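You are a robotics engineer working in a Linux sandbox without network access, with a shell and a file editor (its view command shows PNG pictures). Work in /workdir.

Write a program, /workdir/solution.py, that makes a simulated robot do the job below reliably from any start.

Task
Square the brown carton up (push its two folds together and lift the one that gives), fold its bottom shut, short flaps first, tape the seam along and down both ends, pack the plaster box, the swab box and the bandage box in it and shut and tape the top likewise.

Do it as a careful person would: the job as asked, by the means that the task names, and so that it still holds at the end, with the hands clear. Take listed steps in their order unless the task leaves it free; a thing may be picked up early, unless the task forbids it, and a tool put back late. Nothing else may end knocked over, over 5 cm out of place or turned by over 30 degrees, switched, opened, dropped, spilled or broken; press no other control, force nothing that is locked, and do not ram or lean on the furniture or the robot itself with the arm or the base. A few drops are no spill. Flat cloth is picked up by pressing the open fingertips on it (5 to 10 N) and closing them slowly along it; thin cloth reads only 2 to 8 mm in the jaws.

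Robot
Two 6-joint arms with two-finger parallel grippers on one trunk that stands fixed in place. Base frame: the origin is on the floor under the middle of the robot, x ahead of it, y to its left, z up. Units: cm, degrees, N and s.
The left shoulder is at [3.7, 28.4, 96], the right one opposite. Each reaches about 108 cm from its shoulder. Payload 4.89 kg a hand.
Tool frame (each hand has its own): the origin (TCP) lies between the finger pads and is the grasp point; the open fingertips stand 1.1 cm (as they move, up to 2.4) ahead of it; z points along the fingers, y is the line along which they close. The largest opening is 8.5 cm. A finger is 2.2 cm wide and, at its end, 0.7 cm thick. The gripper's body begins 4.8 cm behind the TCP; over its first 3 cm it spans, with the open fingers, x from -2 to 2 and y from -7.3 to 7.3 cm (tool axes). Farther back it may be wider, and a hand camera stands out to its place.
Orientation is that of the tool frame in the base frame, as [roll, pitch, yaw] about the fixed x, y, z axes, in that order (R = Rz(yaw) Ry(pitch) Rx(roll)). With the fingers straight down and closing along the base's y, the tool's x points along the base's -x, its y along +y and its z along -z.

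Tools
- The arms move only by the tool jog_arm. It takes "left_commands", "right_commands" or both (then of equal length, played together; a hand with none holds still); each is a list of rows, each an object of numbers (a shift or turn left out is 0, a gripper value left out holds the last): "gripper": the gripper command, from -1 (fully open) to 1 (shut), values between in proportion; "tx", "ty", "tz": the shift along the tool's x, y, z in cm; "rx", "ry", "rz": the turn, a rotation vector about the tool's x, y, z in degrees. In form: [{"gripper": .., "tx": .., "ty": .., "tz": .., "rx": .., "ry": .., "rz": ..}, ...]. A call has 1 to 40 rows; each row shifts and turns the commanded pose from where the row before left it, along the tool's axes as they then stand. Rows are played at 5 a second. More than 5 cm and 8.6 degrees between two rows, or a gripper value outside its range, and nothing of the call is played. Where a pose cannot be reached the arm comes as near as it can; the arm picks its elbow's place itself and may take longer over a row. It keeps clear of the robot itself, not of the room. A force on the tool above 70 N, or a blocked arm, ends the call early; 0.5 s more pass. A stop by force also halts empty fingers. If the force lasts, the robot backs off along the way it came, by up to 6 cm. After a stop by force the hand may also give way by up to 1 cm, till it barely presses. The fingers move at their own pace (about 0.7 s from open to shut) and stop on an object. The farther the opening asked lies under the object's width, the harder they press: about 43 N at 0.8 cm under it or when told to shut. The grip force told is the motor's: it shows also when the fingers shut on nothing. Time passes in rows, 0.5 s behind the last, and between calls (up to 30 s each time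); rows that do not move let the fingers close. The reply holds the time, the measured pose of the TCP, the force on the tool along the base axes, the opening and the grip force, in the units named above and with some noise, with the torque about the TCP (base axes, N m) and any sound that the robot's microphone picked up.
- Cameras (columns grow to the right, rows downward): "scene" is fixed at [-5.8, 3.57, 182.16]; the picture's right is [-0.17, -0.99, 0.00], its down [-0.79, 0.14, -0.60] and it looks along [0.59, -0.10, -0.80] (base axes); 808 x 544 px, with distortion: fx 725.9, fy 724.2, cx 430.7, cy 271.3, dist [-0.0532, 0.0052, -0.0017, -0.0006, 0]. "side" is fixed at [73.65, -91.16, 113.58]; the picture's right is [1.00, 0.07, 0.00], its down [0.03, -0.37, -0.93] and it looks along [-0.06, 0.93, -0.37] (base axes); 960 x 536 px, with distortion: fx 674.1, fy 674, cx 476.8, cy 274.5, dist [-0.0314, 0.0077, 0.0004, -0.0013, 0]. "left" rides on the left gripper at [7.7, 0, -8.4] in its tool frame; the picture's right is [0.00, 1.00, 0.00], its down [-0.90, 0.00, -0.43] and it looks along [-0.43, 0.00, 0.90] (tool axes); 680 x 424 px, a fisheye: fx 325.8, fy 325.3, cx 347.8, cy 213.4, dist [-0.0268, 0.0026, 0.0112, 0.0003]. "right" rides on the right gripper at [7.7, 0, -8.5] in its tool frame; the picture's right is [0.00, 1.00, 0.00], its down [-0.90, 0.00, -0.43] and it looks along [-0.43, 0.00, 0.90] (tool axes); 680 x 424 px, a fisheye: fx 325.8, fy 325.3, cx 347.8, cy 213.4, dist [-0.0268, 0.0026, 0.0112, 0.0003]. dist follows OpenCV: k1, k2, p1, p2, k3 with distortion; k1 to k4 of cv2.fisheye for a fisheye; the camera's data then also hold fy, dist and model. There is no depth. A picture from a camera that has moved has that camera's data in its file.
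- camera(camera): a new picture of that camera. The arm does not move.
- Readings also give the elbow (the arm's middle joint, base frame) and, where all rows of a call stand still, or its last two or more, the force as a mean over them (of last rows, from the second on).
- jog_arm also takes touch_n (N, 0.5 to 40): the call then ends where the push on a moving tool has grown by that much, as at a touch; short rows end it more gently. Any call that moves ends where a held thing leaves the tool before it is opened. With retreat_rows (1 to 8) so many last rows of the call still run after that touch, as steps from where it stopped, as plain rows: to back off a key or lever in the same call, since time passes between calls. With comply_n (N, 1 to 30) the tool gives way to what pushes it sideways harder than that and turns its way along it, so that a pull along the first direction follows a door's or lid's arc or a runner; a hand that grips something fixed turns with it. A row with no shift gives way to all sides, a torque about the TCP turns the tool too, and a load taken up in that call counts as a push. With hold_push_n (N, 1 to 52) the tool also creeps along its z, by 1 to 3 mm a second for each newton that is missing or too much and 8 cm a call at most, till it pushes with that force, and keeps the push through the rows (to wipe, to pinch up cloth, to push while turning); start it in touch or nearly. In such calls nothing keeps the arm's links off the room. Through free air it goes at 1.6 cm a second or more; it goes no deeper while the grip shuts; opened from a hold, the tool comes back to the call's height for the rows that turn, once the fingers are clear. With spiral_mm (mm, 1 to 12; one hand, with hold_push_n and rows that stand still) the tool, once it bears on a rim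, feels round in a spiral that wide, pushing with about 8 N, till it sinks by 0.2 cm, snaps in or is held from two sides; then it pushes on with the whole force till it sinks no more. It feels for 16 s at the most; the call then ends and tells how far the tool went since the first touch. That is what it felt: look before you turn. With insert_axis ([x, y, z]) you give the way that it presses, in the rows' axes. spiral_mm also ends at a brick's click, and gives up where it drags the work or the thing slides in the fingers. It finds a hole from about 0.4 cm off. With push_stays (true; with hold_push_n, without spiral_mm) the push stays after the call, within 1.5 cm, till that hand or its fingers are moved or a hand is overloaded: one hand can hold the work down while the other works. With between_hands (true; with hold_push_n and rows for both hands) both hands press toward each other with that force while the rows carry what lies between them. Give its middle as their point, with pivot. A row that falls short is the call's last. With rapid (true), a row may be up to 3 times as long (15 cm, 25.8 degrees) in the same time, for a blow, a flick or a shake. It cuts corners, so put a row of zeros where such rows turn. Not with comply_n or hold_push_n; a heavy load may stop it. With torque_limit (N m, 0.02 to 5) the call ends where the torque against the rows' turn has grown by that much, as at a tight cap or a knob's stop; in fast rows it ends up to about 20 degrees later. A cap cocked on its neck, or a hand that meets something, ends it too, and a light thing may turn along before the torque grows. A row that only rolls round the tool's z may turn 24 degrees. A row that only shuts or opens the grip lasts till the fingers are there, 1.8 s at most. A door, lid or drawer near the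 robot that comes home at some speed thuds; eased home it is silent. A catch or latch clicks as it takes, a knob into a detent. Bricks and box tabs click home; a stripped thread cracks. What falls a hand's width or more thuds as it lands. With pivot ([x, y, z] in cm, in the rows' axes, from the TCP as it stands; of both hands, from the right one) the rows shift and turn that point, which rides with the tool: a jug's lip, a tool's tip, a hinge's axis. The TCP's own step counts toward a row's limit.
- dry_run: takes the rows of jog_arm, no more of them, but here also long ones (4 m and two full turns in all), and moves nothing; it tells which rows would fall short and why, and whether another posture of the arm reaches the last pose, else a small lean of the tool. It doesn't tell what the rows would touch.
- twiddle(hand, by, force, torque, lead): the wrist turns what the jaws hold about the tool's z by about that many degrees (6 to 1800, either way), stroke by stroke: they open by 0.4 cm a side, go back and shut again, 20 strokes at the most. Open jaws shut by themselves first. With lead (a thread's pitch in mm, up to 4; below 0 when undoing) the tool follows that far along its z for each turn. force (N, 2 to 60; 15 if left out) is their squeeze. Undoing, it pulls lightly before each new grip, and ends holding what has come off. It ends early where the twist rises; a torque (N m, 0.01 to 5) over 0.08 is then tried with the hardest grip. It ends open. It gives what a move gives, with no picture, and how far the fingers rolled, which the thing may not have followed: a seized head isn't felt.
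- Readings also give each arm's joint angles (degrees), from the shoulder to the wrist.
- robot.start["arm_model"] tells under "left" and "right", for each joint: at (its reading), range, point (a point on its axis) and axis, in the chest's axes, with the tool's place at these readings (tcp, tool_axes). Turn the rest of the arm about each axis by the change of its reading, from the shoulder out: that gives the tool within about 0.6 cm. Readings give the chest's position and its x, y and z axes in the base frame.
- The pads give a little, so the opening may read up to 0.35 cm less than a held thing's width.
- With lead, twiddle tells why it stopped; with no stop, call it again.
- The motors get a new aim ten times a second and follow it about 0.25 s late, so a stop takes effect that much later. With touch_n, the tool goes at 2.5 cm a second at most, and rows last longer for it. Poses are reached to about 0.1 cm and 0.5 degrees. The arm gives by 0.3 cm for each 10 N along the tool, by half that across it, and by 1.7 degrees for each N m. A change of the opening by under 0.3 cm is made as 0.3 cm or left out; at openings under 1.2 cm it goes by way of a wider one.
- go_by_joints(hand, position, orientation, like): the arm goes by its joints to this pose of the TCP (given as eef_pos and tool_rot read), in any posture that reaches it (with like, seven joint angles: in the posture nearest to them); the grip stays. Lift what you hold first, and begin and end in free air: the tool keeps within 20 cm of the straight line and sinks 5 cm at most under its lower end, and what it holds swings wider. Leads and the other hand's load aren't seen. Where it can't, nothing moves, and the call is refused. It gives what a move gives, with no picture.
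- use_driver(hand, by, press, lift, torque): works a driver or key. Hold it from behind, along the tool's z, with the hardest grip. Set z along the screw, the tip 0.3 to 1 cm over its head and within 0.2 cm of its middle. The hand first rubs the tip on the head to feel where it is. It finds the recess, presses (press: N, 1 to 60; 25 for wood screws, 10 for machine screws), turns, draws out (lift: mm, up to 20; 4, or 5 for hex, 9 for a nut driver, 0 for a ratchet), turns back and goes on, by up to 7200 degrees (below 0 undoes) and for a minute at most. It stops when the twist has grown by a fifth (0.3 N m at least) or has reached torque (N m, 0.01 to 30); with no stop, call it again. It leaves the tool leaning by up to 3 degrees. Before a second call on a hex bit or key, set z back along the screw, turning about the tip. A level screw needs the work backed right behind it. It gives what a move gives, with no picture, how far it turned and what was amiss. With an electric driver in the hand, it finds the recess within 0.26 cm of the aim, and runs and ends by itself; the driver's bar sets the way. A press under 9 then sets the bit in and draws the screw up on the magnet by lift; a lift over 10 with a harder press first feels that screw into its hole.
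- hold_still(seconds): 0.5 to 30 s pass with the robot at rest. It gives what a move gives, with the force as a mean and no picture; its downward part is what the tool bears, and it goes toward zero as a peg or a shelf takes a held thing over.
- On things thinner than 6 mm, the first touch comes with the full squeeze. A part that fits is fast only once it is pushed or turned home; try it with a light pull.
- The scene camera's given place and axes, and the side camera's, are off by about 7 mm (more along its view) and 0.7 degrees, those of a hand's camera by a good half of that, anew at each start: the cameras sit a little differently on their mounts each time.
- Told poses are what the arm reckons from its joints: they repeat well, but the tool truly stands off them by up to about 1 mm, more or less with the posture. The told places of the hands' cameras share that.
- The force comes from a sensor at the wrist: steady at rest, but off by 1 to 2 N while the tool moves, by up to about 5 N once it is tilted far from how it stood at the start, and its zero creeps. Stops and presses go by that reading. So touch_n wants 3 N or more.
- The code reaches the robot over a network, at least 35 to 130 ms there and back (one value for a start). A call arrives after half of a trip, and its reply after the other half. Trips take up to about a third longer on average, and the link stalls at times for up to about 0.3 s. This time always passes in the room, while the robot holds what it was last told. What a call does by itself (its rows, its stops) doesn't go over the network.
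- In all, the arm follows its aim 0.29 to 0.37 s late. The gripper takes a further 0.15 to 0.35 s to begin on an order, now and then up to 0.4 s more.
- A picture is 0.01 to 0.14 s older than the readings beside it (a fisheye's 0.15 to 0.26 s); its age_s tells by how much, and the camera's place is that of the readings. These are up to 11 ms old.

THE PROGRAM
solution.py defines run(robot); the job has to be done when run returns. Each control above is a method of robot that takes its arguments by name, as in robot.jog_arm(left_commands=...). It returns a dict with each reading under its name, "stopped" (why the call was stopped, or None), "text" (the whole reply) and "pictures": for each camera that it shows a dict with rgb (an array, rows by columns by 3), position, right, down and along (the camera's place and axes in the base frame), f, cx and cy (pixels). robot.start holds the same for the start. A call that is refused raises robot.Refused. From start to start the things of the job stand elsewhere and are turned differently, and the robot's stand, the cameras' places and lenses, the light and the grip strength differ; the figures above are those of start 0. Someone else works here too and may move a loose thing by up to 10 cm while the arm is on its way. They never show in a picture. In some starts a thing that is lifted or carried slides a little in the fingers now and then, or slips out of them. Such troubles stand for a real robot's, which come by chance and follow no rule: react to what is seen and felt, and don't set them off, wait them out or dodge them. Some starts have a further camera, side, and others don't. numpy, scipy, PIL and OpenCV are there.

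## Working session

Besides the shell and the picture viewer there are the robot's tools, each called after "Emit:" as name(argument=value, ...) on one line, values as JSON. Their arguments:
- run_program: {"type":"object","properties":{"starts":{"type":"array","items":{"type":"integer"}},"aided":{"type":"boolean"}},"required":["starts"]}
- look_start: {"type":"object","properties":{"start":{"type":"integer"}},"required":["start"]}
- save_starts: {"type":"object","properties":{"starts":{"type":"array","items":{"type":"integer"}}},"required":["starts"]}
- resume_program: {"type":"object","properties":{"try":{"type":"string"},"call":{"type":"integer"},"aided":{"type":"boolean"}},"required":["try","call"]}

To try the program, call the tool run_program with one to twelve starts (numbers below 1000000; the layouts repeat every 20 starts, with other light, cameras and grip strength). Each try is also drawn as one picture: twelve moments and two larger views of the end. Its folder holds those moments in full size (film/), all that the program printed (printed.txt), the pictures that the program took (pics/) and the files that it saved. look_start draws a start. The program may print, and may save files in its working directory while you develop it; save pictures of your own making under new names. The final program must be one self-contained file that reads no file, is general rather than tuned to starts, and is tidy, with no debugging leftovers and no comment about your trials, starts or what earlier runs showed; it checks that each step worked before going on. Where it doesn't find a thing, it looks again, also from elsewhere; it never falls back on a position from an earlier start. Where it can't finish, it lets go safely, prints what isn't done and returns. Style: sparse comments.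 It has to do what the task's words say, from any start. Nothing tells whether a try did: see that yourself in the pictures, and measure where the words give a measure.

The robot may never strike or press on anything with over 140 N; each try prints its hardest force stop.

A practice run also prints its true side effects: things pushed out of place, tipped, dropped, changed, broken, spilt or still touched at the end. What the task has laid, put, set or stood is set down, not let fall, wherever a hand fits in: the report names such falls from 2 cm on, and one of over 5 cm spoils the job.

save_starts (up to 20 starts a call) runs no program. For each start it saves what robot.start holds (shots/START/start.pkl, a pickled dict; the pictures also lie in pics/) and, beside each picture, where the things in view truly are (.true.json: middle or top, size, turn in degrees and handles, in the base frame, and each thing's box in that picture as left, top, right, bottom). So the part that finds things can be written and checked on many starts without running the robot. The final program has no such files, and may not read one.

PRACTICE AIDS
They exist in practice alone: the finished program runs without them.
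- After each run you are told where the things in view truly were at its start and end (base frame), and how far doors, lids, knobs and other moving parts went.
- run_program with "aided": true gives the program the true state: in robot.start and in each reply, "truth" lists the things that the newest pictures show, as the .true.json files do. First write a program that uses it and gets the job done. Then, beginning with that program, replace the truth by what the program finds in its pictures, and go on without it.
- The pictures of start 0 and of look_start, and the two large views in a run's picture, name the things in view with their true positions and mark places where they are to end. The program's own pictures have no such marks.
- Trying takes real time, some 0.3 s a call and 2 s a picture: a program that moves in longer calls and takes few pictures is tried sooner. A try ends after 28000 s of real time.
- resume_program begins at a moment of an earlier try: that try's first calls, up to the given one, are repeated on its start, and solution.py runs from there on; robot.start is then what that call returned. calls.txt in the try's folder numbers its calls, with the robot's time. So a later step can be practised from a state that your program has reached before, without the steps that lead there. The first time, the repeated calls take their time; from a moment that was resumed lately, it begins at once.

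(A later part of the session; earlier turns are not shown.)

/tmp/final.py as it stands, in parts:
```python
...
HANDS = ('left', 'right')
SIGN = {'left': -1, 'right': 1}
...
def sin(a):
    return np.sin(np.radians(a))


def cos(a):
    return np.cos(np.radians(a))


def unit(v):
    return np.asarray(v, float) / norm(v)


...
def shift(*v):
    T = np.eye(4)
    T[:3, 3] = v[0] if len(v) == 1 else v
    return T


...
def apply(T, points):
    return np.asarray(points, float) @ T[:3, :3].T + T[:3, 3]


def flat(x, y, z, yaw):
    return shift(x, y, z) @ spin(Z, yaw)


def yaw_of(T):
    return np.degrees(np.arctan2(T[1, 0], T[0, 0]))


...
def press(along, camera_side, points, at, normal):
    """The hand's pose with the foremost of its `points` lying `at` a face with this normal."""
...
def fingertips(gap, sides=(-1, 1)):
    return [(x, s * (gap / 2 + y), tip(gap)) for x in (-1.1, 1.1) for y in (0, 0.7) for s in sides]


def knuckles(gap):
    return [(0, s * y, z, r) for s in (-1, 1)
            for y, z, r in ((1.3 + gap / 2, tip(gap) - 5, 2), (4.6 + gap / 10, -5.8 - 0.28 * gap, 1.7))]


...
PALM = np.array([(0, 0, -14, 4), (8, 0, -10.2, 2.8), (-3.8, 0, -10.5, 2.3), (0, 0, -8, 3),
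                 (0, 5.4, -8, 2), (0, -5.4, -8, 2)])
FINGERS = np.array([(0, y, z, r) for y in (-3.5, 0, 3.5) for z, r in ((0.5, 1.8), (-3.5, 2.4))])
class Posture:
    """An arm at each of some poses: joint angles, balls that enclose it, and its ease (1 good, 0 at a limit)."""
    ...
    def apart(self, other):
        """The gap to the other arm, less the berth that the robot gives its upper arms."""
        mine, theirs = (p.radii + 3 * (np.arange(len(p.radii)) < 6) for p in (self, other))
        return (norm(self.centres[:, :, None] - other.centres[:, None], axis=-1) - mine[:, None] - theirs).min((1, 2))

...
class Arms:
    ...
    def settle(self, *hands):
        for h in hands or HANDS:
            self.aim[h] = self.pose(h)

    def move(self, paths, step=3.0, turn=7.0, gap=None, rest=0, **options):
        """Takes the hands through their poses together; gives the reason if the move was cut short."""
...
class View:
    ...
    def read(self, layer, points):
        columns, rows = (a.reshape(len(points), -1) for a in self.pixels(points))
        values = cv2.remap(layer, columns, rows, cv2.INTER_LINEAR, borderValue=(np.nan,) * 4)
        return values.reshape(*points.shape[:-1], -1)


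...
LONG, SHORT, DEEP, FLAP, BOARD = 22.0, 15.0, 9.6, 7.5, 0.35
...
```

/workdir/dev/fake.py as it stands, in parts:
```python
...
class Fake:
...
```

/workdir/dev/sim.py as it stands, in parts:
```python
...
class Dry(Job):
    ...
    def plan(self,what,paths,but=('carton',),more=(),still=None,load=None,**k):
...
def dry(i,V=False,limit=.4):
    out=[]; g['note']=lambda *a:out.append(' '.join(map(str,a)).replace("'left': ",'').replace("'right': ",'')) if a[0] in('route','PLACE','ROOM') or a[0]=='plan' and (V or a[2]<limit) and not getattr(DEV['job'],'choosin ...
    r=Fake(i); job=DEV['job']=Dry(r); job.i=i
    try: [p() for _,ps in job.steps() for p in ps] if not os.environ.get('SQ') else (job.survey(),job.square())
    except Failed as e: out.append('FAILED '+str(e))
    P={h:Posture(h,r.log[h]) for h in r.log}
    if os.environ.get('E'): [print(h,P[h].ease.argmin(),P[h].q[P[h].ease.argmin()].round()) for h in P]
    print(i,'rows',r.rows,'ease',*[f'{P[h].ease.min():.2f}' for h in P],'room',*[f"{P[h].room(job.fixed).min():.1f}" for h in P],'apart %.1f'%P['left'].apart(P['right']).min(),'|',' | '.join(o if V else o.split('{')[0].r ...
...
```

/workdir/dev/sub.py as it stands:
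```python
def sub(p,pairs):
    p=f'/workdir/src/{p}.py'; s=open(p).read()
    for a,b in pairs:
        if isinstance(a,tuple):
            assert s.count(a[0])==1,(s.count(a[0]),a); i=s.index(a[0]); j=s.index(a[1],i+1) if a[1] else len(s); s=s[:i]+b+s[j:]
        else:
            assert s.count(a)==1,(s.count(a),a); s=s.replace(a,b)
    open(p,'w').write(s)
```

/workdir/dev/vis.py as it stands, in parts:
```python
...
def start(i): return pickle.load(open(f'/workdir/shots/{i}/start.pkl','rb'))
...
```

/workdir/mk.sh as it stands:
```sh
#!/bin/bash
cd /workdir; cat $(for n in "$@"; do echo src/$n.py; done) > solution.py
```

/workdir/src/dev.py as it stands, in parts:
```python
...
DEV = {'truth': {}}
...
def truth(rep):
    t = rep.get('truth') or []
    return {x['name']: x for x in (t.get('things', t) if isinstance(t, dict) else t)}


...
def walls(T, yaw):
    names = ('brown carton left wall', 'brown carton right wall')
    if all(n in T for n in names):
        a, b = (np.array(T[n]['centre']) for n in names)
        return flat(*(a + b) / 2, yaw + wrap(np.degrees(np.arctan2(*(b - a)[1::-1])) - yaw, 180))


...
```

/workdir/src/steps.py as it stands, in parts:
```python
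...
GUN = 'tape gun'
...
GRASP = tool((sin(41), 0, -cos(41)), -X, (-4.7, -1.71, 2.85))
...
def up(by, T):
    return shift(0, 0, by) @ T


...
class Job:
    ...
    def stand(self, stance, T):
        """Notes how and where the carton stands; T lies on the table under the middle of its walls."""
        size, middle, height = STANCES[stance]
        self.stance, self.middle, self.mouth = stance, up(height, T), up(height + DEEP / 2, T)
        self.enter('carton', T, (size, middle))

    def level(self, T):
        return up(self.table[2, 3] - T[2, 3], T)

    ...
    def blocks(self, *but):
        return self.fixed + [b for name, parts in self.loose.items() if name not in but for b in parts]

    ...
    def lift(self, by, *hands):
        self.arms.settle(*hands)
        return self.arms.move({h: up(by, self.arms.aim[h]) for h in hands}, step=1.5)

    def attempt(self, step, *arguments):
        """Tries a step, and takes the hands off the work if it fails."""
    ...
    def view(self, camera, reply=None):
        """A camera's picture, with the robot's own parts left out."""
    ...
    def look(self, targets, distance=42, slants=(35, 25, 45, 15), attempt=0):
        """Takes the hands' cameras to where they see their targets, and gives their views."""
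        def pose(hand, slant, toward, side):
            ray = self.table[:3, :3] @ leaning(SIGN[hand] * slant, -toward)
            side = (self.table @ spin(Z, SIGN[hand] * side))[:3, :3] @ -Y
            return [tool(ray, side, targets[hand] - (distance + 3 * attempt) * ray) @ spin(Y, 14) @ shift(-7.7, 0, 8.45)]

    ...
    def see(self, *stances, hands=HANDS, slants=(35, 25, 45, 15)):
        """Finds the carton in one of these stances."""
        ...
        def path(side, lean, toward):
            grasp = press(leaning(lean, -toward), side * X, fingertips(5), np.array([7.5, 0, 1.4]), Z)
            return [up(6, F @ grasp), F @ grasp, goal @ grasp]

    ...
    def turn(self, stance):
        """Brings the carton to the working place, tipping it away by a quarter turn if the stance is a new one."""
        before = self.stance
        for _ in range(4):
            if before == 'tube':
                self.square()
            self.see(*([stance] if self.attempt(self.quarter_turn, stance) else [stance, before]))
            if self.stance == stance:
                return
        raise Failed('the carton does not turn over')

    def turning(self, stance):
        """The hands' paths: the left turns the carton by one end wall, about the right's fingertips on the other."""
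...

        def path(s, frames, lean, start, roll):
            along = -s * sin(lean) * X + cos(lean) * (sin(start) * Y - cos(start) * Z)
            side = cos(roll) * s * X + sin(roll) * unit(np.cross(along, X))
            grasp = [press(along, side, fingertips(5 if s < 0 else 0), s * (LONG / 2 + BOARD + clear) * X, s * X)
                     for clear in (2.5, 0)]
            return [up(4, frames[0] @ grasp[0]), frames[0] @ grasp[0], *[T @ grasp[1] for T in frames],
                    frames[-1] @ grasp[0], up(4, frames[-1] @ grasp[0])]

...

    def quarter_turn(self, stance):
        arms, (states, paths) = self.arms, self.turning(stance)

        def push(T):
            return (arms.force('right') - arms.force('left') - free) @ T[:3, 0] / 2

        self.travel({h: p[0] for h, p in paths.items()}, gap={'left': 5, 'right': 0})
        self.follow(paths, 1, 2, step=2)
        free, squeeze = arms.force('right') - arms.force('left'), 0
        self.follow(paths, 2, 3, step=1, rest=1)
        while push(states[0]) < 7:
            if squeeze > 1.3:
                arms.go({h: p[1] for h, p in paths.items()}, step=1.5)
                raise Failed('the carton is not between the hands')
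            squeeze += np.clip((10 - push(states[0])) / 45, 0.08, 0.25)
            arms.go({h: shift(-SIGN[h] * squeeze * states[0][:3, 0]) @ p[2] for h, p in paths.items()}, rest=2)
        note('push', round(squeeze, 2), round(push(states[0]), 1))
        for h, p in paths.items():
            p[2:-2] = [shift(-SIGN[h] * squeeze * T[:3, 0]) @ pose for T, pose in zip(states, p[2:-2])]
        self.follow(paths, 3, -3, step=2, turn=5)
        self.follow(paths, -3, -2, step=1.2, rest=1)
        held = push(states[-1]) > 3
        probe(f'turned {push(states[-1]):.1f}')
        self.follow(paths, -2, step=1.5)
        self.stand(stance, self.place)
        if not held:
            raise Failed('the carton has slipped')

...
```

View /workdir/v/a.png

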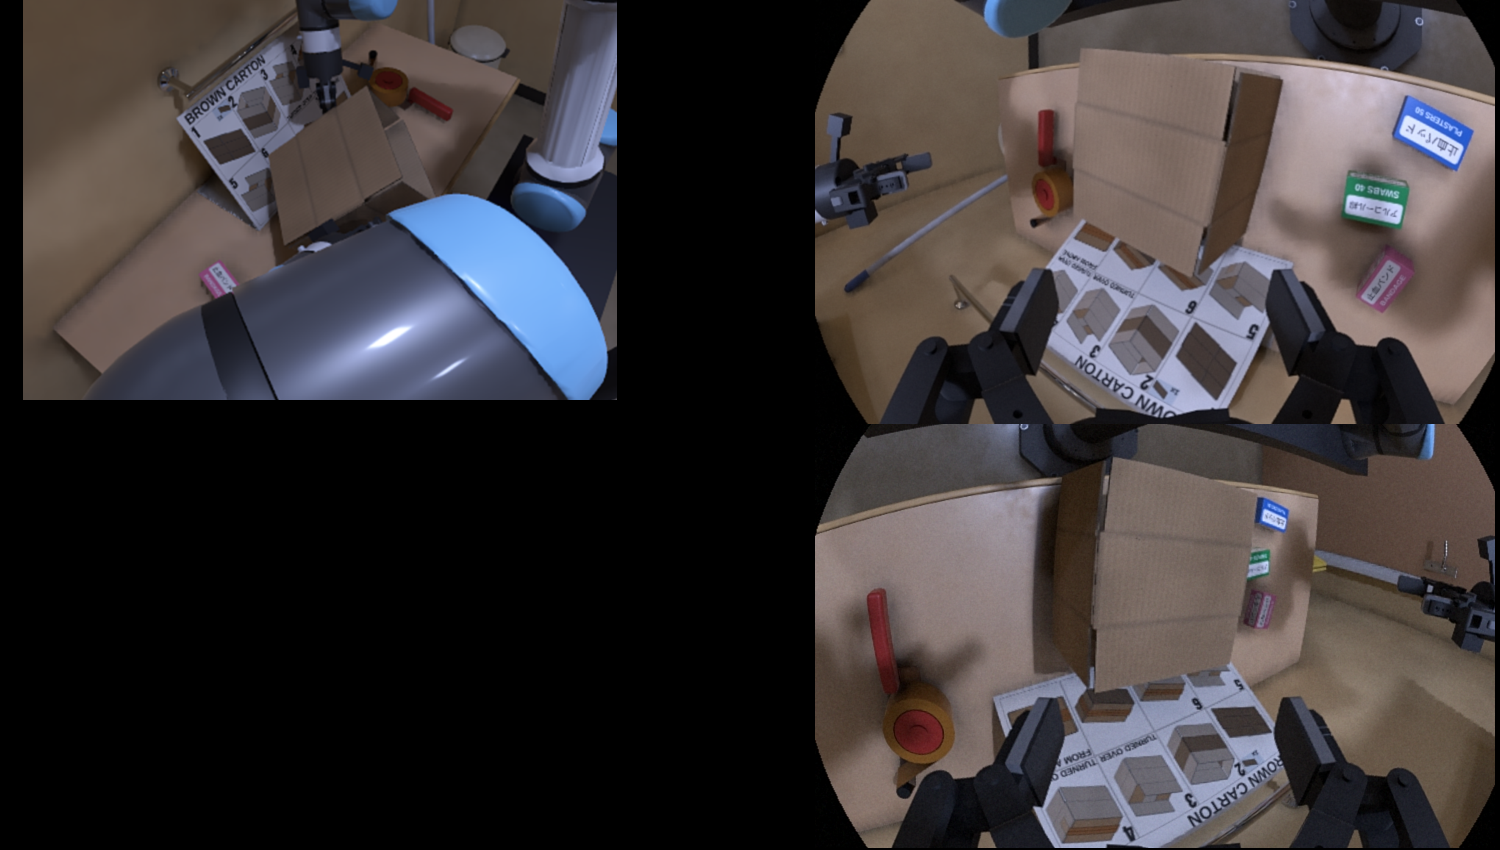

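```bash
cd /workdir && cat dev/vis.py | head -30; cat > /tmp/a.py <<'EOF'
import sys,pickle; sys.path.insert(0,'/workdir/dev')
from fake import *
src=''.join(open(f'/workdir/src/{n}.py').read() for n in ('core','eyes','steps','dev'))
exec(src)
note=lambda *a:None
def load(run,k):
    job=DEV['job']=Job(Fake(3)); d=pickle.load(open(f'/workdir/runs/{run}/view_{k:03d}.pkl','rb')); vars(job).update(d['job']); return job,d
for run,st in (('047_start63',None),('047_start60',None),('047_start61',None),('047_start62',None)):
    import glob
    for k in range(8,20):
        job,d=load(run,k)
        if job.stance=='standing': break
    place=job.place
    job,d=load(run,k-1)
    T=truth(d); K=walls(T,yaw_of(job.places['carton']))
    job.place=place; job.stand('tube',job.level(K))
    states,paths=job.turning('standing')
    print(run,job.picks,round(job.merits[-1],2))
    for h in HANDS:
        P=inv(states[3])@paths[h][5]
        own=np.vstack([PALM,knuckles(5 if h=='left' else 0)])
        c=apply(P,own[:,:3]); print('  ',h,(SIGN[h]*c[:,0]-own[:,3]-11.35).round(1))
EOF
python3 /tmp/a.py
```

```text
import sys,pickle,time; sys.path.insert(0,'/workdir/dev')
from fake import LAY
exec(''.join(open(f'/workdir/src/{n}.py').read() for n in ('core','eyes')))
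np.set_printoptions(precision=2,suppress=True,linewidth=200)
def start(i): return pickle.load(open(f'/workdir/shots/{i}/start.pkl','rb'))
def tpose(s,h):
    T=shift(s[h+'_eef_pos']); T[:3,:3]=Rotation.from_euler('xyz',s[h+'_tool_rot'],degrees=True).as_matrix(); return T
def draw(im,view,model,T,col=(0,255,0),k=1):
    for a,b,n1,n2 in model:
        P=apply(T,[a,b]); r=P.mean(0)-view.place
        if min((T[:3,:3]@n1)@r,(T[:3,:3]@n2)@r)<0:
            u,v=view.pixels(P); cv2.polylines(im,[np.int32((np.c_[u,v]*k+(k-1)/2)*8)],False,col,1,cv2.LINE_AA,3)
import json,glob
def pic(path):
    d=json.load(open(path.replace('.png','.json'))); d['rgb']=cv2.imread(path)[:,:,::-1].copy(); return d
def show(ims,cols,f='a'):
    H=max(i.shape[0] for i in ims); W=max(i.shape[1] for i in ims); ims=[np.pad(i,((0,H-i.shape[0]),(0,W-i.shape[1]),(0,0))) for i in ims]
    while len(ims)%cols: ims.append(ims[0]*0)
    cv2.imwrite(f'/workdir/v/{f}.png',np.vstack([np.hstack(ims[k:k+cols]) for k in range(0,len(ims),cols)]))
def rec(f):
    d=pickle.load(open(f,'rb'))
    if d['picture']['rgb'].ndim<3: d['picture']['rgb']=cv2.imdecode(d['picture']['rgb'],1)
    v=View(d['picture']); v.place=d['place']; v.hidden=np.unpackbits(d['hidden'])[:v.hidden.size].reshape(v.hidden.shape)>0
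    v.tone[...,1:]-=d['job'].get('cast',{}).get(d['camera'],0)
    v.bgr=d['picture']['rgb'][:,:,::-1].copy(); v.d=d; t=d['truth'] or []; v.truth={x['name']:x for x in (t.get('things',t) if isinstance(t,dict) else t)}; return v
def recs(run): return [rec(f) for f in sorted(glob.glob(f'/workdir/runs/{run}/view_*.pkl'))]
def shade(v):
    im=v.bgr.copy(); cs,_=cv2.findContours(np.uint8(v.hidden),cv2.RETR_LIST,cv2.CHAIN_APPROX_NONE); cv2.drawContours(im,cs,-1,(255,0,255),1); return im
def ortho(v,F,z,img,u0=-16,u1=31,v0=-16,v1=16,k=9,grid=0):
    U,Vv=np.meshgrid(np.arange(u0,u1,1/k),np.arange(v1,v0,-1/k))
047_start63 {'left': (35, 45, 0), 'right': (26, 0, 100)} 0.87
   left [ 6.1 11.7  2.7  3.7  4.7  4.7  1.8  4.5  1.8  4.5]
   right [ 4.   2.4  4.7  2.3 -1.4  8.1  2.1  6.8 -0.2 -1.4]
047_start60 {'left': (35, 55, 0), 'right': (38, 20, 25)} 1.0
   left [ 6.1 11.7  2.7  3.7  4.7  4.7  1.8  4.5  1.8  4.5]
   right [ 7.1 11.4  4.1  4.5  3.3  7.6  2.6  6.2  1.6  2.5]
047_start61 {'left': (35, 35, 0), 'right': (38, 20, 25)} 0.51
   left [ 6.1 11.7  2.7  3.7  4.7  4.7  1.8  4.5  1.8  4.5]
   right [ 7.1 11.4  4.1  4.5  3.3  7.6  2.6  6.2  1.6  2.5]
047_start62 {'left': (35, 45, 0), 'right': (38, 20, 25)} 1.0
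   left [ 6.1 11.7  2.7  3.7  4.7  4.7  1.8  4.5  1.8  4.5]
   right [ 7.1 11.4  4.1  4.5  3.3  7.6  2.6  6.2  1.6  2.5]
```

```bash
cd /workdir && python3 - <<'EOF'
exec(open('dev/sub.py').read())
sub('steps',[
(("        def path(s, frames, lean, start, roll):","    def quarter_turn("),'''        def grasp(s, lean, start, roll, clear=0.0):
            along = -s * sin(lean) * X + cos(lean) * (sin(start) * Y - cos(start) * Z)
            side = cos(roll) * s * X + sin(roll) * unit(np.cross(along, X))
            return press(along, side, fingertips(5 if s < 0 else 0), s * (LONG / 2 + BOARD + clear) * X, s * X)

        def path(s, frames, hold, start):
            off, on = (grasp(s, hold[0], start, hold[1], clear) for clear in (2.5, 0))
            return [up(4, frames[0] @ off), frames[0] @ off, *[T @ on for T in frames], frames[-1] @ off, up(4, frames[-1] @ off)]

        # Leans and rolls at which only the fingertips touch the wall.
        left, right = [(45, 0), (35, 0), (55, 0)], [(38, 25), (38, -25), (45, 25), (45, -25), (32, 10), (32, -10), (26, 0),
                                                    (45, 100), (45, -100), (40, 100), (40, -100)]
        level = [flat(*T[:3, 3], yaw_of(T)) for T in states]
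        return states, self.plan('turn the carton over', {
            'left': (partial(path, -1, states), left, (55, 45, 65, 35)),
            'right': (partial(path, 1, level), right, (20, 35, 0, 50, -15, 65))},
            load={'left': ([(0, -2.9, 1, 0.3), (0, 2.9, 1, 0.3)],)})

'''),
('''            self.see(*([stance] if self.attempt(self.quarter_turn, stance) else [stance, before]))
''','''            self.attempt(self.quarter_turn, stance)
            self.see(stance, before)
'''),
('''        self.arms.settle(*hands)
        return self.arms.move({h: up(by, self.arms.aim[h]) for h in hands}, step=1.5)
''','''        """Raises the hands, as far as the furniture lets them."""
        goals = {}
        for hand in hands:
            self.arms.settle(hand)
            poses = [up(by * t, self.arms.aim[hand]) for t in np.linspace(0, 1, 6)]
            room = Posture(hand, poses).room(self.fixed)
            goals[hand] = poses[np.flatnonzero(room >= min(room[0], 2))[-1]]
        return self.arms.move(goals, step=1.5)
''')])
EOF
cat > /tmp/b.py <<'EOF'
exec(''.join(open(f'/workdir/src/{n}.py').read() for n in ('core','eyes','steps')))
np.set_printoptions(precision=1,suppress=True,linewidth=200)
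def grasp(s, lean, start, roll, clear=0.0):
    along = -s * sin(lean) * X + cos(lean) * (sin(start) * Y - cos(start) * Z)
    side = cos(roll) * s * X + sin(roll) * unit(np.cross(along, X))
    return press(along, side, fingertips(5 if s < 0 else 0), s * (LONG / 2 + BOARD + clear) * X, s * X)
own=np.vstack([PALM,knuckles(0)])
for lean in (20,26,32,38,40,45):
    print(lean,np.array([(apply(grasp(1,lean,0,r),own[:,:3])[:,0]-own[:,3]-11.35).min() for r in (0,10,25,45,70,100,135,180)]))
EOF
python3 /tmp/b.py; grep -h "turn the carton" runs/04[47]_*/log.txt | sed "s/.*'right'://" | sort | uniq -c; V=1 python3 dev/sim.py 3 | tr '|' '\n' | grep -v "look\|pack"
```

```text
20 [-0.4 -0.2  0.1 -0.9 -2.3 -2.6 -2.4 -5. ]
26 [ 0.9  1.1  0.8 -0.  -1.1 -1.4 -0.9 -3.5]
32 [ 1.6  1.5  1.2  0.7 -0.2 -0.5  0.6 -2. ]
38 [ 1.9  1.8  1.6  1.2  0.7  0.4  1.2 -0.5]
40 [2.1 1.9 1.7 1.4 0.9 0.7 1.4 0. ]
45 [2.3 2.2 2.  1.6 1.3 1.2 1.6 1.3]
      2  (38, 20, 25)}
3 rows 2111 ease 0.98 0.03 room 0.1 0.0 apart 3.6 
 ROOM [ 6.4 -2.1] 0.58 
 plan slide the carton 0.98 {(-1, 10, 0), None} 
 ROOM None 0.78 
 plan square the carton 0.58 {(), (1, 0)} 
 plan square the carton 0.58 {(), (1, 0)} 
 PLACE -0.11 [ -5.  -14.4] 48 
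 plan turn the carton over 0.49 {((45, 0), 55), ((26, 0), 0)} 
 route -1.0 
 plan fold the short flaps 1.0 {(1, 20), (-1, 45, 25)} 
 plan fold the front flap 0.4 {(-1, 35, 25), None} 
 plan fold the back flap 1.0 {(-1, 35), None} 
 plan take the gun 0.35 {(0,), None} 
 plan hold the carton from behind 0.04 {((-30, 40), -5, 30), (-48,)} 
 plan turn the carton over 0.39 {((35, 0), 55), ((40, 100), 35)} 
 plan turn the carton over 0.01 {((35, 0), 55), ((26, 0), 50)} 
 route -0.29 
 plan open the flaps out 1.0 {(1, 30, 0), (1, 30, 0)} 
 plan fold the short flaps 0.64 {(1, 20), (-1, 35, 25)} 
 plan fold the front flap 0.22 {(-1, 35, 25), None} 
 plan fold the back flap 1.0 {(-1, 35), None} 
 plan take the gun 0.35 {(0,), None} 
 route -0.46 
 plan hold the carton from behind 0.04 {((-30, 40), -5, 30), (-48,)}
```

```bash
cd /workdir && python3 - <<'EOF'
exec(open('dev/sub.py').read())
sub('steps',[(("        left, right = [(45, 0)","        level = [flat"),'''        left = [(45, 0), (35, 0), (55, 0)]
        right = [(lean, s * roll) for lean, roll in ((38, 25), (45, 25), (26, 20), (32, 45), (38, 70), (39, 100), (32, 135))
                 for s in (1, -1)]
''')])
EOF
WHY="turn the" V=1 python3 dev/sim.py 3 | tr '|' '\n' | grep -v "look\|pack\|flap"
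```

```text
   turn the carton over left merit 1.00 ((35, 0), 35) ease 1.62@11/13 q=[-23  37 145 215  34  17] room 5.2 swab box@1
   turn the carton over right merit 0.71 ((26, 20), 0) ease 0.71@2/13 q=[-33  -9 156 136  66 -94] room 2.9 rail@11
   turn the carton over left merit 1.00 ((35, 0), 55) ease 1.32@0/13 q=[-73  31 123 173 150   1] room 3.4 beam@1
   turn the carton over right merit 1.00 ((32, 135), 20) ease 3.25@2/13 q=[-13  15 121 115  59 -31] room 3.3 leaflet@11
   turn the carton over left merit 0.31 ((35, 0), 35) ease 1.62@11/13 q=[-23  53 142 228  34  17] room 0.9 beam@11
   turn the carton over right merit 0.89 ((32, 135), 35) ease 2.56@2/13 q=[-18  20 129 128  48 -44] room 2.7 leaflet@11
3 rows 2070 ease 1.28 0.13 room 0.9 0.9 apart 3.6 
 ROOM [ 6.4 -2.1] 0.58 
 plan slide the carton 0.98 {(-1, 10, 0), None} 
 ROOM None 0.78 
 plan square the carton 0.58 {(), (1, 0)} 
 plan square the carton 0.58 {(), (1, 0)} 
 PLACE 0.07 [ -8.  -14.4] 48 
 plan turn the carton over 0.71 {((45, 0), 45), ((26, 20), 0)} 
 route -0.84 
 plan take the gun 0.35 {(0,), None} 
 plan hold the carton from behind 0.23 {((-30, 40), -5, 15), (-48,)} 
 plan turn the carton over 1.0 {((35, 0), 55), ((32, 135), 20)} 
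 plan turn the carton over 0.29 {((35, 0), 45), ((26, 20), 20)} 
 plan take the gun 0.35 {(0,), None} 
 route -0.46 
 plan hold the carton from behind 0.23 {((-30, 40), -5, 15), (-48,)}
```

```bash
cd /workdir && cat > /tmp/c.py <<'EOF'
import sys; sys.argv=sys.argv[:1]+sys.argv[1:]
exec(open('/workdir/dev/sim.py').read().split("if __name__")[0])
plain=Arms.route
def route(s,start,goals,blocks):
    w,paths=plain(s,start,goals,blocks)
    if w<-0.4:
        P={h:Posture(h,[start[h],*paths.get(h,[start[h]]*18)],(FINGERS,*s.load[h])) for h in HANDS}
        print('route',round(w,2),[f.function for f in __import__('inspect').stack()[2:5]],list(goals))
        print('   apart',P['left'].apart(P['right']).round(0))
        for h in goals:
            r=[P[h].room([b]) for b in blocks]; j=int(np.argmin([x.min() for x in r]))
            print('  ',h,'ease',P[h].ease.min().round(1),'block',j,r[j].round(0))
    return w,paths
Arms.route=route
dry(int(sys.argv[1]))
EOF
python3 /tmp/c.py 3
```

```text
route -0.84 ['travel', 'look', 'see'] ['left', 'right']
   apart [20. 20. 20. 20. 21. 21. 22. 22. 23. 23. 23. 24. 24. 25. 26. 27. 27. 27. 27.]
   left ease 1.3 block 12 [ 3.  3.  3.  3.  2.  2.  2.  2.  2.  3.  4.  6.  8. 10. 13. 15. 15. 15. 15.]
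   right ease 1.5 block 12 [ 2.  2.  2.  2.  1. -0. -1.  0.  2.  4.  5.  7.  9. 11. 13. 16. 16. 16. 16.]
route -0.84 ['travel', 'look', 'see'] ['right']
   apart [27. 27. 27. 27. 28. 29. 28. 29. 28. 28. 27. 27. 26. 26. 27. 27. 27. 27. 27.]
   right ease 1.5 block 12 [ 2.  2.  2.  2.  1. -0. -1.  0.  2.  4.  5.  7.  9. 11. 13. 16. 16. 16. 16.]
route -0.84 ['travel', 'look', 'see'] ['right']
   apart [20. 20. 20. 20. 20. 21. 21. 21. 21. 21. 21. 20. 20. 20. 20. 19. 19. 19. 19.]
   right ease 1.5 block 12 [ 2.  2.  2.  2.  1. -0. -1.  0.  2.  4.  5.  7.  9. 11. 13. 16. 16. 16. 16.]
route -0.46 ['travel', 'carry', 'bring_gun'] ['right']
   apart [19. 18. 17. 15. 14. 14. 15. 15. 16. 16. 16. 17. 17. 17. 18. 15. 15. 15. 15.]
   right ease 0.4 block 4 [19. 12.  5.  1.  1.  2.  3.  4.  5.  5.  6.  6.  6.  7.  7.  8.  8.  8.  8.]
3 rows 2070 ease 1.28 0.13 room 0.9 0.9 apart 3.6 | ROOM [ 6.4 -2.1] 0.58 | ROOM None 0.78 | PLACE 0.07 [ -8.  -14.4] 48 | route -0.84 | take the gun 0.35  | hold the carton from behind 0.23  | turn the carton over 0.29  | fold the front flap 0.2  | take the gun 0.35  | route -0.46 | hold the carton from behind 0.23 
```

```bash
cd /workdir && cat > src/t8.py <<'EOF'


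plain_carry = Job.carry


def carry(job, hand, goal):
    arms = job.arms
    if abs(yaw_of(job.table) + 90) < 10 or job.held[hand][0] != GUN:
        return plain_carry(job, hand, goal)
    seed = int(abs(job.arms.robot.start['pictures']['scene']['position'][0]) * 1000)
    k = 8 + seed % 10
    arms.settle(hand)
    path = arms.route(arms.aim, {hand: goal}, job.blocks())[1][hand]
    arms.move({hand: path[:k]}, step=4, turn=8.3)
    G = arms.pose(hand) @ inv(GRASP)
    arms.move({hand: path[k]}, gap=4.5, rest=10)
    job.held.pop(hand); arms.holding.clear(); arms.load[hand] = ()
    T = truth(job.view('scene').reply)
    job.places[GUN] = job.level(shift(G[:3, 3]))
    for attempt in range(2):
        T.update(truth(job.look({hand: up(3, job.places[GUN])[:3, 3]}, 32, (10, 0, 20, -10), attempt)[0].reply))
    g = T.get('red tape gun', {})
    print('k', k, 'tilt', round(np.degrees(np.arccos(G[2, 2]))), 'from', apply(inv(job.table), G[:3, 3]).round(), 'to',
          g and apply(inv(job.table), g['centre']).round(1), g.get('tilt'))
    raise SystemExit


Job.carry = carry
first_run = run


def run(robot):
    try:
        first_run(robot)
    except SystemExit:
        pass
EOF
./mk.sh core eyes steps dev t1 t8
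```

```text
(no output)
```

Emit:
run_program(starts=[83,103,80,81,82,86,90,91,93,96], aided=true)

```text
start 83: the program ran to its end; ended at 251 s after 93 calls; force stops 0; side effects: carton back bottom is still touched; carton front bottom is still touched; picture: runs/048_start83/film.png
truly, at the start (base frame, cm): brown carton middle [40.9, -14.1, 72.2], turned -99.0 degrees; plaster box middle [31.5, 13.5, 73.6], turned -103.0 degrees; brown carton inside top [36.8, -13.4, 79.8], turned -99.0 degrees; swab box middle [41.6, 7.5, 73.9], turned -87.0 degrees; bandage box middle [52.6, 12.3, 73.8], turned 164.0 degrees; carton leaflet middle [64.5, -23.2, 85.3], turned -90.0 degrees; brown carton back top flap middle [47.2, -30.2, 73.1], turned to 0.0 degrees (shut 90.0, open 0.0); brown carton right top flap middle [46.2, -33.6, 72.4], turned to -0.0 degrees (shut 90.0, open 0.0); red tape gun middle [50.3, -56.7, 74.9], turned -9.0 degrees; brown carton back wall middle [38.6, -28.9, 73.1], turned to 178.0 degrees (shut 90.0, open 0.0); brown carton right wall middle [38.1, -32.4, 72.4], turned to 2.0 degrees (shut 90.0, open 0.0); brown carton front top flap middle [49.5, -15.4, 72.2], turned to 0.0 degrees (shut 90.0, open 0.0); brown carton left top flap middle [49.6, -11.9, 72.8], turned to 0.0 degrees (shut 90.0, open 0.0); brown carton right bottom flap middle [29.9, -31.1, 72.4], turned to -0.0 degrees (shut 90.0, open 0.0); brown carton back bottom flap middle [30.1, -27.6, 73.1], turned to 0.0 degrees (shut 90.0, open 0.0); brown carton left wall middle [41.5, -10.6, 72.8], turned to 2.0 degrees (shut 90.0, open 0.0)
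truly, at the end (base frame, cm): brown carton middle [35.2, -21.6, 84.4], turned -43.0 degrees; plaster box middle [31.5, 13.5, 73.6], turned -103.0 degrees; brown carton inside top [40.4, -16.0, 88.6], turned -43.0 degrees; swab box middle [41.6, 7.5, 73.9], turned -87.0 degrees; bandage box middle [52.6, 12.3, 73.8], turned 164.0 degrees; brown carton left bottom flap middle [35.0, -10.9, 88.9], turned to 89.1 degrees (shut 90.0, open 0.0); brown carton back bottom flap middle [43.0, -13.0, 89.9], turned to 79.1 degrees (shut 90.0, open 0.0); brown carton front bottom flap middle [37.7, -18.8, 89.9], turned to 79.5 degrees (shut 90.0, open 0.0); brown carton left wall middle [32.2, -8.3, 84.4], turned to 90.6 degrees (shut 90.0, open 0.0); red tape gun middle [50.3, -56.7, 74.9], turned -9.0 degrees; brown carton back wall middle [45.5, -10.2, 84.4], turned to 89.4 degrees (shut 90.0, open 0.0); brown carton right bottom flap middle [45.7, -21.0, 88.9], turned to 89.1 degrees (shut 90.0, open 0.0); brown carton left top flap middle [32.2, -8.3, 76.1], turned to 0.0 degrees (shut 90.0, open 0.0); brown carton right wall middle [48.6, -23.5, 84.4], turned to 90.6 degrees (shut 90.0, open 0.0); brown carton back top flap middle [45.5, -10.3, 75.8], turned to 1.6 degrees (shut 90.0, open 0.0); brown carton front top flap middle [35.2, -21.6, 75.8], turned to 1.0 degrees (shut 90.0, open 0.0)
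truly, parts that move: brown carton back top flap turns from 90 (shut) to 0 (open) degrees: 0 at the start, 0 to 1.6 on the way, 1.6 at the end; brown carton right top flap turns from 90 (shut) to 0 (open) degrees: -0 at the start, -0 to -0 on the way, -0 at the end; brown carton back wall turns from 90 (shut) to 0 (open) degrees: 178 at the start, 45.3 to 178 on the way, 89.4 at the end; brown carton right wall turns from 90 (shut) to 0 (open) degrees: 2 at the start, 2 to 134.7 on the way, 90.6 at the end; brown carton front top flap turns from 90 (shut) to 0 (open) degrees: 0 at the start, 0 to 2.4 on the way, 1 at the end; brown carton left top flap turns from 90 (shut) to 0 (open) degrees: 0 at the start, 0 to 0 on the way, 0 at the end; brown carton right bottom flap turns from 90 (shut) to 0 (open) degrees: -0 at the start, -0 to 93.5 on the way, 89.1 at the end; brown carton back bottom flap turns from 90 (shut) to 0 (open) degrees: 0 at the start, -1.5 to 90 on the way, 79.1 at the end
Stopped: out of reach. Not done: shut and tape its bottom, turn it over, pack the plaster box, pack the swab box, pack the bandage box, shut and tape its top.
251.2 capped

start 103: the program ran to its end; ended at 462 s after 204 calls; force stops 0; side effects: none; picture: runs/048_start103/film.png
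truly, at the start (base frame, cm): brown carton middle [40.9, -14.1, 72.2], turned -99.0 degrees; plaster box middle [31.5, 13.5, 73.6], turned -103.0 degrees; brown carton inside top [36.8, -13.4, 79.8], turned -99.0 degrees; swab box middle [41.6, 7.4, 73.9], turned -87.0 degrees; bandage box middle [52.6, 12.3, 73.8], turned 164.0 degrees; carton leaflet middle [64.5, -23.2, 85.3], turned -90.0 degrees; brown carton back top flap middle [47.1, -30.2, 73.1], turned to 0.0 degrees (shut 90.0, open 0.0); brown carton front top flap middle [49.5, -15.4, 72.2], turned to 0.0 degrees (shut 90.0, open 0.0); brown carton left top flap middle [49.6, -11.9, 72.8], turned to 0.0 degrees (shut 90.0, open 0.0); brown carton right top flap middle [46.2, -33.6, 72.4], turned to -0.0 degrees (shut 90.0, open 0.0); brown carton back wall middle [38.6, -28.9, 73.1], turned to 178.0 degrees (shut 90.0, open 0.0); brown carton left wall middle [41.5, -10.6, 72.8], turned to 2.0 degrees (shut 90.0, open 0.0); brown carton right wall middle [38.1, -32.4, 72.4], turned to 2.0 degrees (shut 90.0, open 0.0); brown carton back bottom flap middle [30.1, -27.6, 73.1], turned to 0.0 degrees (shut 90.0, open 0.0); brown carton front bottom flap middle [32.4, -12.8, 72.2], turned to 0.0 degrees (shut 90.0, open 0.0); brown carton left bottom flap middle [33.3, -9.4, 72.8], turned to 0.0 degrees (shut 90.0, open 0.0)
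truly, at the end (base frame, cm): brown carton middle [35.3, -21.4, 84.4], turned -44.0 degrees; plaster box middle [31.5, 13.5, 73.6], turned -103.0 degrees; brown carton inside top [40.7, -15.9, 88.6], turned -44.0 degrees; swab box middle [41.6, 7.4, 73.9], turned -87.0 degrees; bandage box middle [52.6, 12.3, 73.8], turned 164.0 degrees; brown carton front bottom flap middle [37.4, -19.3, 91.6], turned to 51.9 degrees (shut 90.0, open 0.0); brown carton back bottom flap middle [43.9, -12.6, 91.6], turned to 51.9 degrees (shut 90.0, open 0.0); brown carton left bottom flap middle [35.4, -10.8, 89.0], turned to 87.1 degrees (shut 90.0, open 0.0); brown carton left wall middle [32.7, -8.1, 84.4], turned to 89.9 degrees (shut 90.0, open 0.0); brown carton right bottom flap middle [46.0, -21.1, 89.0], turned to 87.1 degrees (shut 90.0, open 0.0); brown carton back wall middle [46.0, -10.4, 84.4], turned to 90.1 degrees (shut 90.0, open 0.0); brown carton right wall middle [48.7, -23.7, 84.4], turned to 89.9 degrees (shut 90.0, open 0.0); brown carton left top flap middle [32.7, -8.1, 76.2], turned to 0.0 degrees (shut 90.0, open 0.0); brown carton front top flap middle [35.3, -21.4, 75.8], turned to 0.6 degrees (shut 90.0, open 0.0); brown carton back top flap middle [46.0, -10.5, 75.8], turned to 1.5 degrees (shut 90.0, open 0.0); brown carton right top flap middle [48.7, -23.7, 76.2], turned to -0.0 degrees (shut 90.0, open 0.0)
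truly, parts that move: brown carton back top flap turns from 90 (shut) to 0 (open) degrees: 0 at the start, 0 to 2.4 on the way, 1.5 at the end; brown carton front top flap turns from 90 (shut) to 0 (open) degrees: 0 at the start, 0 to 2.1 on the way, 0.6 at the end; brown carton left top flap turns from 90 (shut) to 0 (open) degrees: 0 at the start, 0 to 0 on the way, 0 at the end; brown carton right top flap turns from 90 (shut) to 0 (open) degrees: -0 at the start, -0 to -0 on the way, -0 at the end; brown carton back wall turns from 90 (shut) to 0 (open) degrees: 178 at the start, 45.2 to 178 on the way, 90.1 at the end; brown carton left wall turns from 90 (shut) to 0 (open) degrees: 2 at the start, 2 to 134.8 on the way, 89.9 at the end; brown carton right wall turns from 90 (shut) to 0 (open) degrees: 2 at the start, 2 to 134.8 on the way, 89.9 at the end; brown carton back bottom flap turns from 90 (shut) to 0 (open) degrees: 0 at the start, -1.7 to 90.3 on the way, 51.9 at the end
Stopped: cannot hold the tape gun. Not done: shut and tape its bottom, turn it over, pack the plaster box, pack the swab box, pack the bandage box, shut and tape its top.
461.6 capped

start 80: the program ran to its end; ended at 189 s after 65 calls; force stops 0; side effects: carton back bottom is still touched; carton front bottom is still touched; picture: runs/048_start80/film.png
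truly, at the start (base frame, cm): brown carton middle [72.1, -14.2, 72.2], turned -45.0 degrees; plaster box middle [44.4, -0.7, 73.6], turned 177.0 degrees; brown carton inside top [69.1, -17.1, 79.8], turned -45.0 degrees; swab box middle [53.0, 6.9, 73.9], turned -32.0 degrees; bandage box middle [67.6, 12.2, 73.8], turned -40.0 degrees; brown carton back bottom flap middle [76.6, -30.9, 73.1], turned to 0.0 degrees (shut 90.0, open 0.0); brown carton front bottom flap middle [66.0, -20.3, 72.2], turned to 0.0 degrees (shut 90.0, open 0.0); brown carton left bottom flap middle [63.8, -17.5, 72.8], turned to 0.0 degrees (shut 90.0, open 0.0); brown carton right bottom flap middle [79.3, -33.1, 72.4], turned to -0.0 degrees (shut 90.0, open 0.0); brown carton back wall middle [82.7, -24.8, 73.1], turned to 178.0 degrees (shut 90.0, open 0.0); brown carton left wall middle [69.6, -11.7, 72.8], turned to 2.0 degrees (shut 90.0, open 0.0); brown carton right wall middle [85.2, -27.3, 72.4], turned to 2.0 degrees (shut 90.0, open 0.0); brown carton back top flap middle [88.8, -18.7, 73.1], turned to 0.0 degrees (shut 90.0, open 0.0); brown carton front top flap middle [78.2, -8.1, 72.2], turned to 0.0 degrees (shut 90.0, open 0.0); brown carton left top flap middle [75.4, -5.9, 72.8], turned to 0.0 degrees (shut 90.0, open 0.0); brown carton right top flap middle [91.0, -21.4, 72.4], turned to -0.0 degrees (shut 90.0, open 0.0)
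truly, at the end (base frame, cm): brown carton middle [61.0, -22.5, 84.4], turned -46.0 degrees; plaster box middle [44.4, -0.7, 73.6], turned 177.0 degrees; brown carton inside top [66.5, -17.2, 88.6], turned -46.0 degrees; swab box middle [53.0, 6.9, 73.9], turned -32.0 degrees; bandage box middle [67.6, 12.2, 73.8], turned -40.0 degrees; brown carton left bottom flap middle [61.3, -11.9, 88.8], turned to 90.0 degrees (shut 90.0, open 0.0); brown carton back bottom flap middle [69.2, -14.4, 89.2], turned to 90.3 degrees (shut 90.0, open 0.0); brown carton front bottom flap middle [63.7, -19.8, 89.2], turned to 90.3 degrees (shut 90.0, open 0.0); brown carton left wall middle [58.7, -9.1, 84.4], turned to 90.1 degrees (shut 90.0, open 0.0); brown carton back wall middle [72.0, -11.8, 84.4], turned to 89.9 degrees (shut 90.0, open 0.0); brown carton right bottom flap middle [71.6, -22.4, 88.8], turned to 90.0 degrees (shut 90.0, open 0.0); brown carton left top flap middle [58.7, -9.1, 76.1], turned to -0.0 degrees (shut 90.0, open 0.0); brown carton back top flap middle [71.8, -11.9, 75.8], turned to 2.4 degrees (shut 90.0, open 0.0); brown carton right wall middle [74.3, -25.1, 84.4], turned to 90.1 degrees (shut 90.0, open 0.0); brown carton front top flap middle [61.0, -22.5, 75.8], turned to 1.0 degrees (shut 90.0, open 0.0); brown carton right top flap middle [74.3, -25.2, 76.2], turned to -0.0 degrees (shut 90.0, open 0.0)
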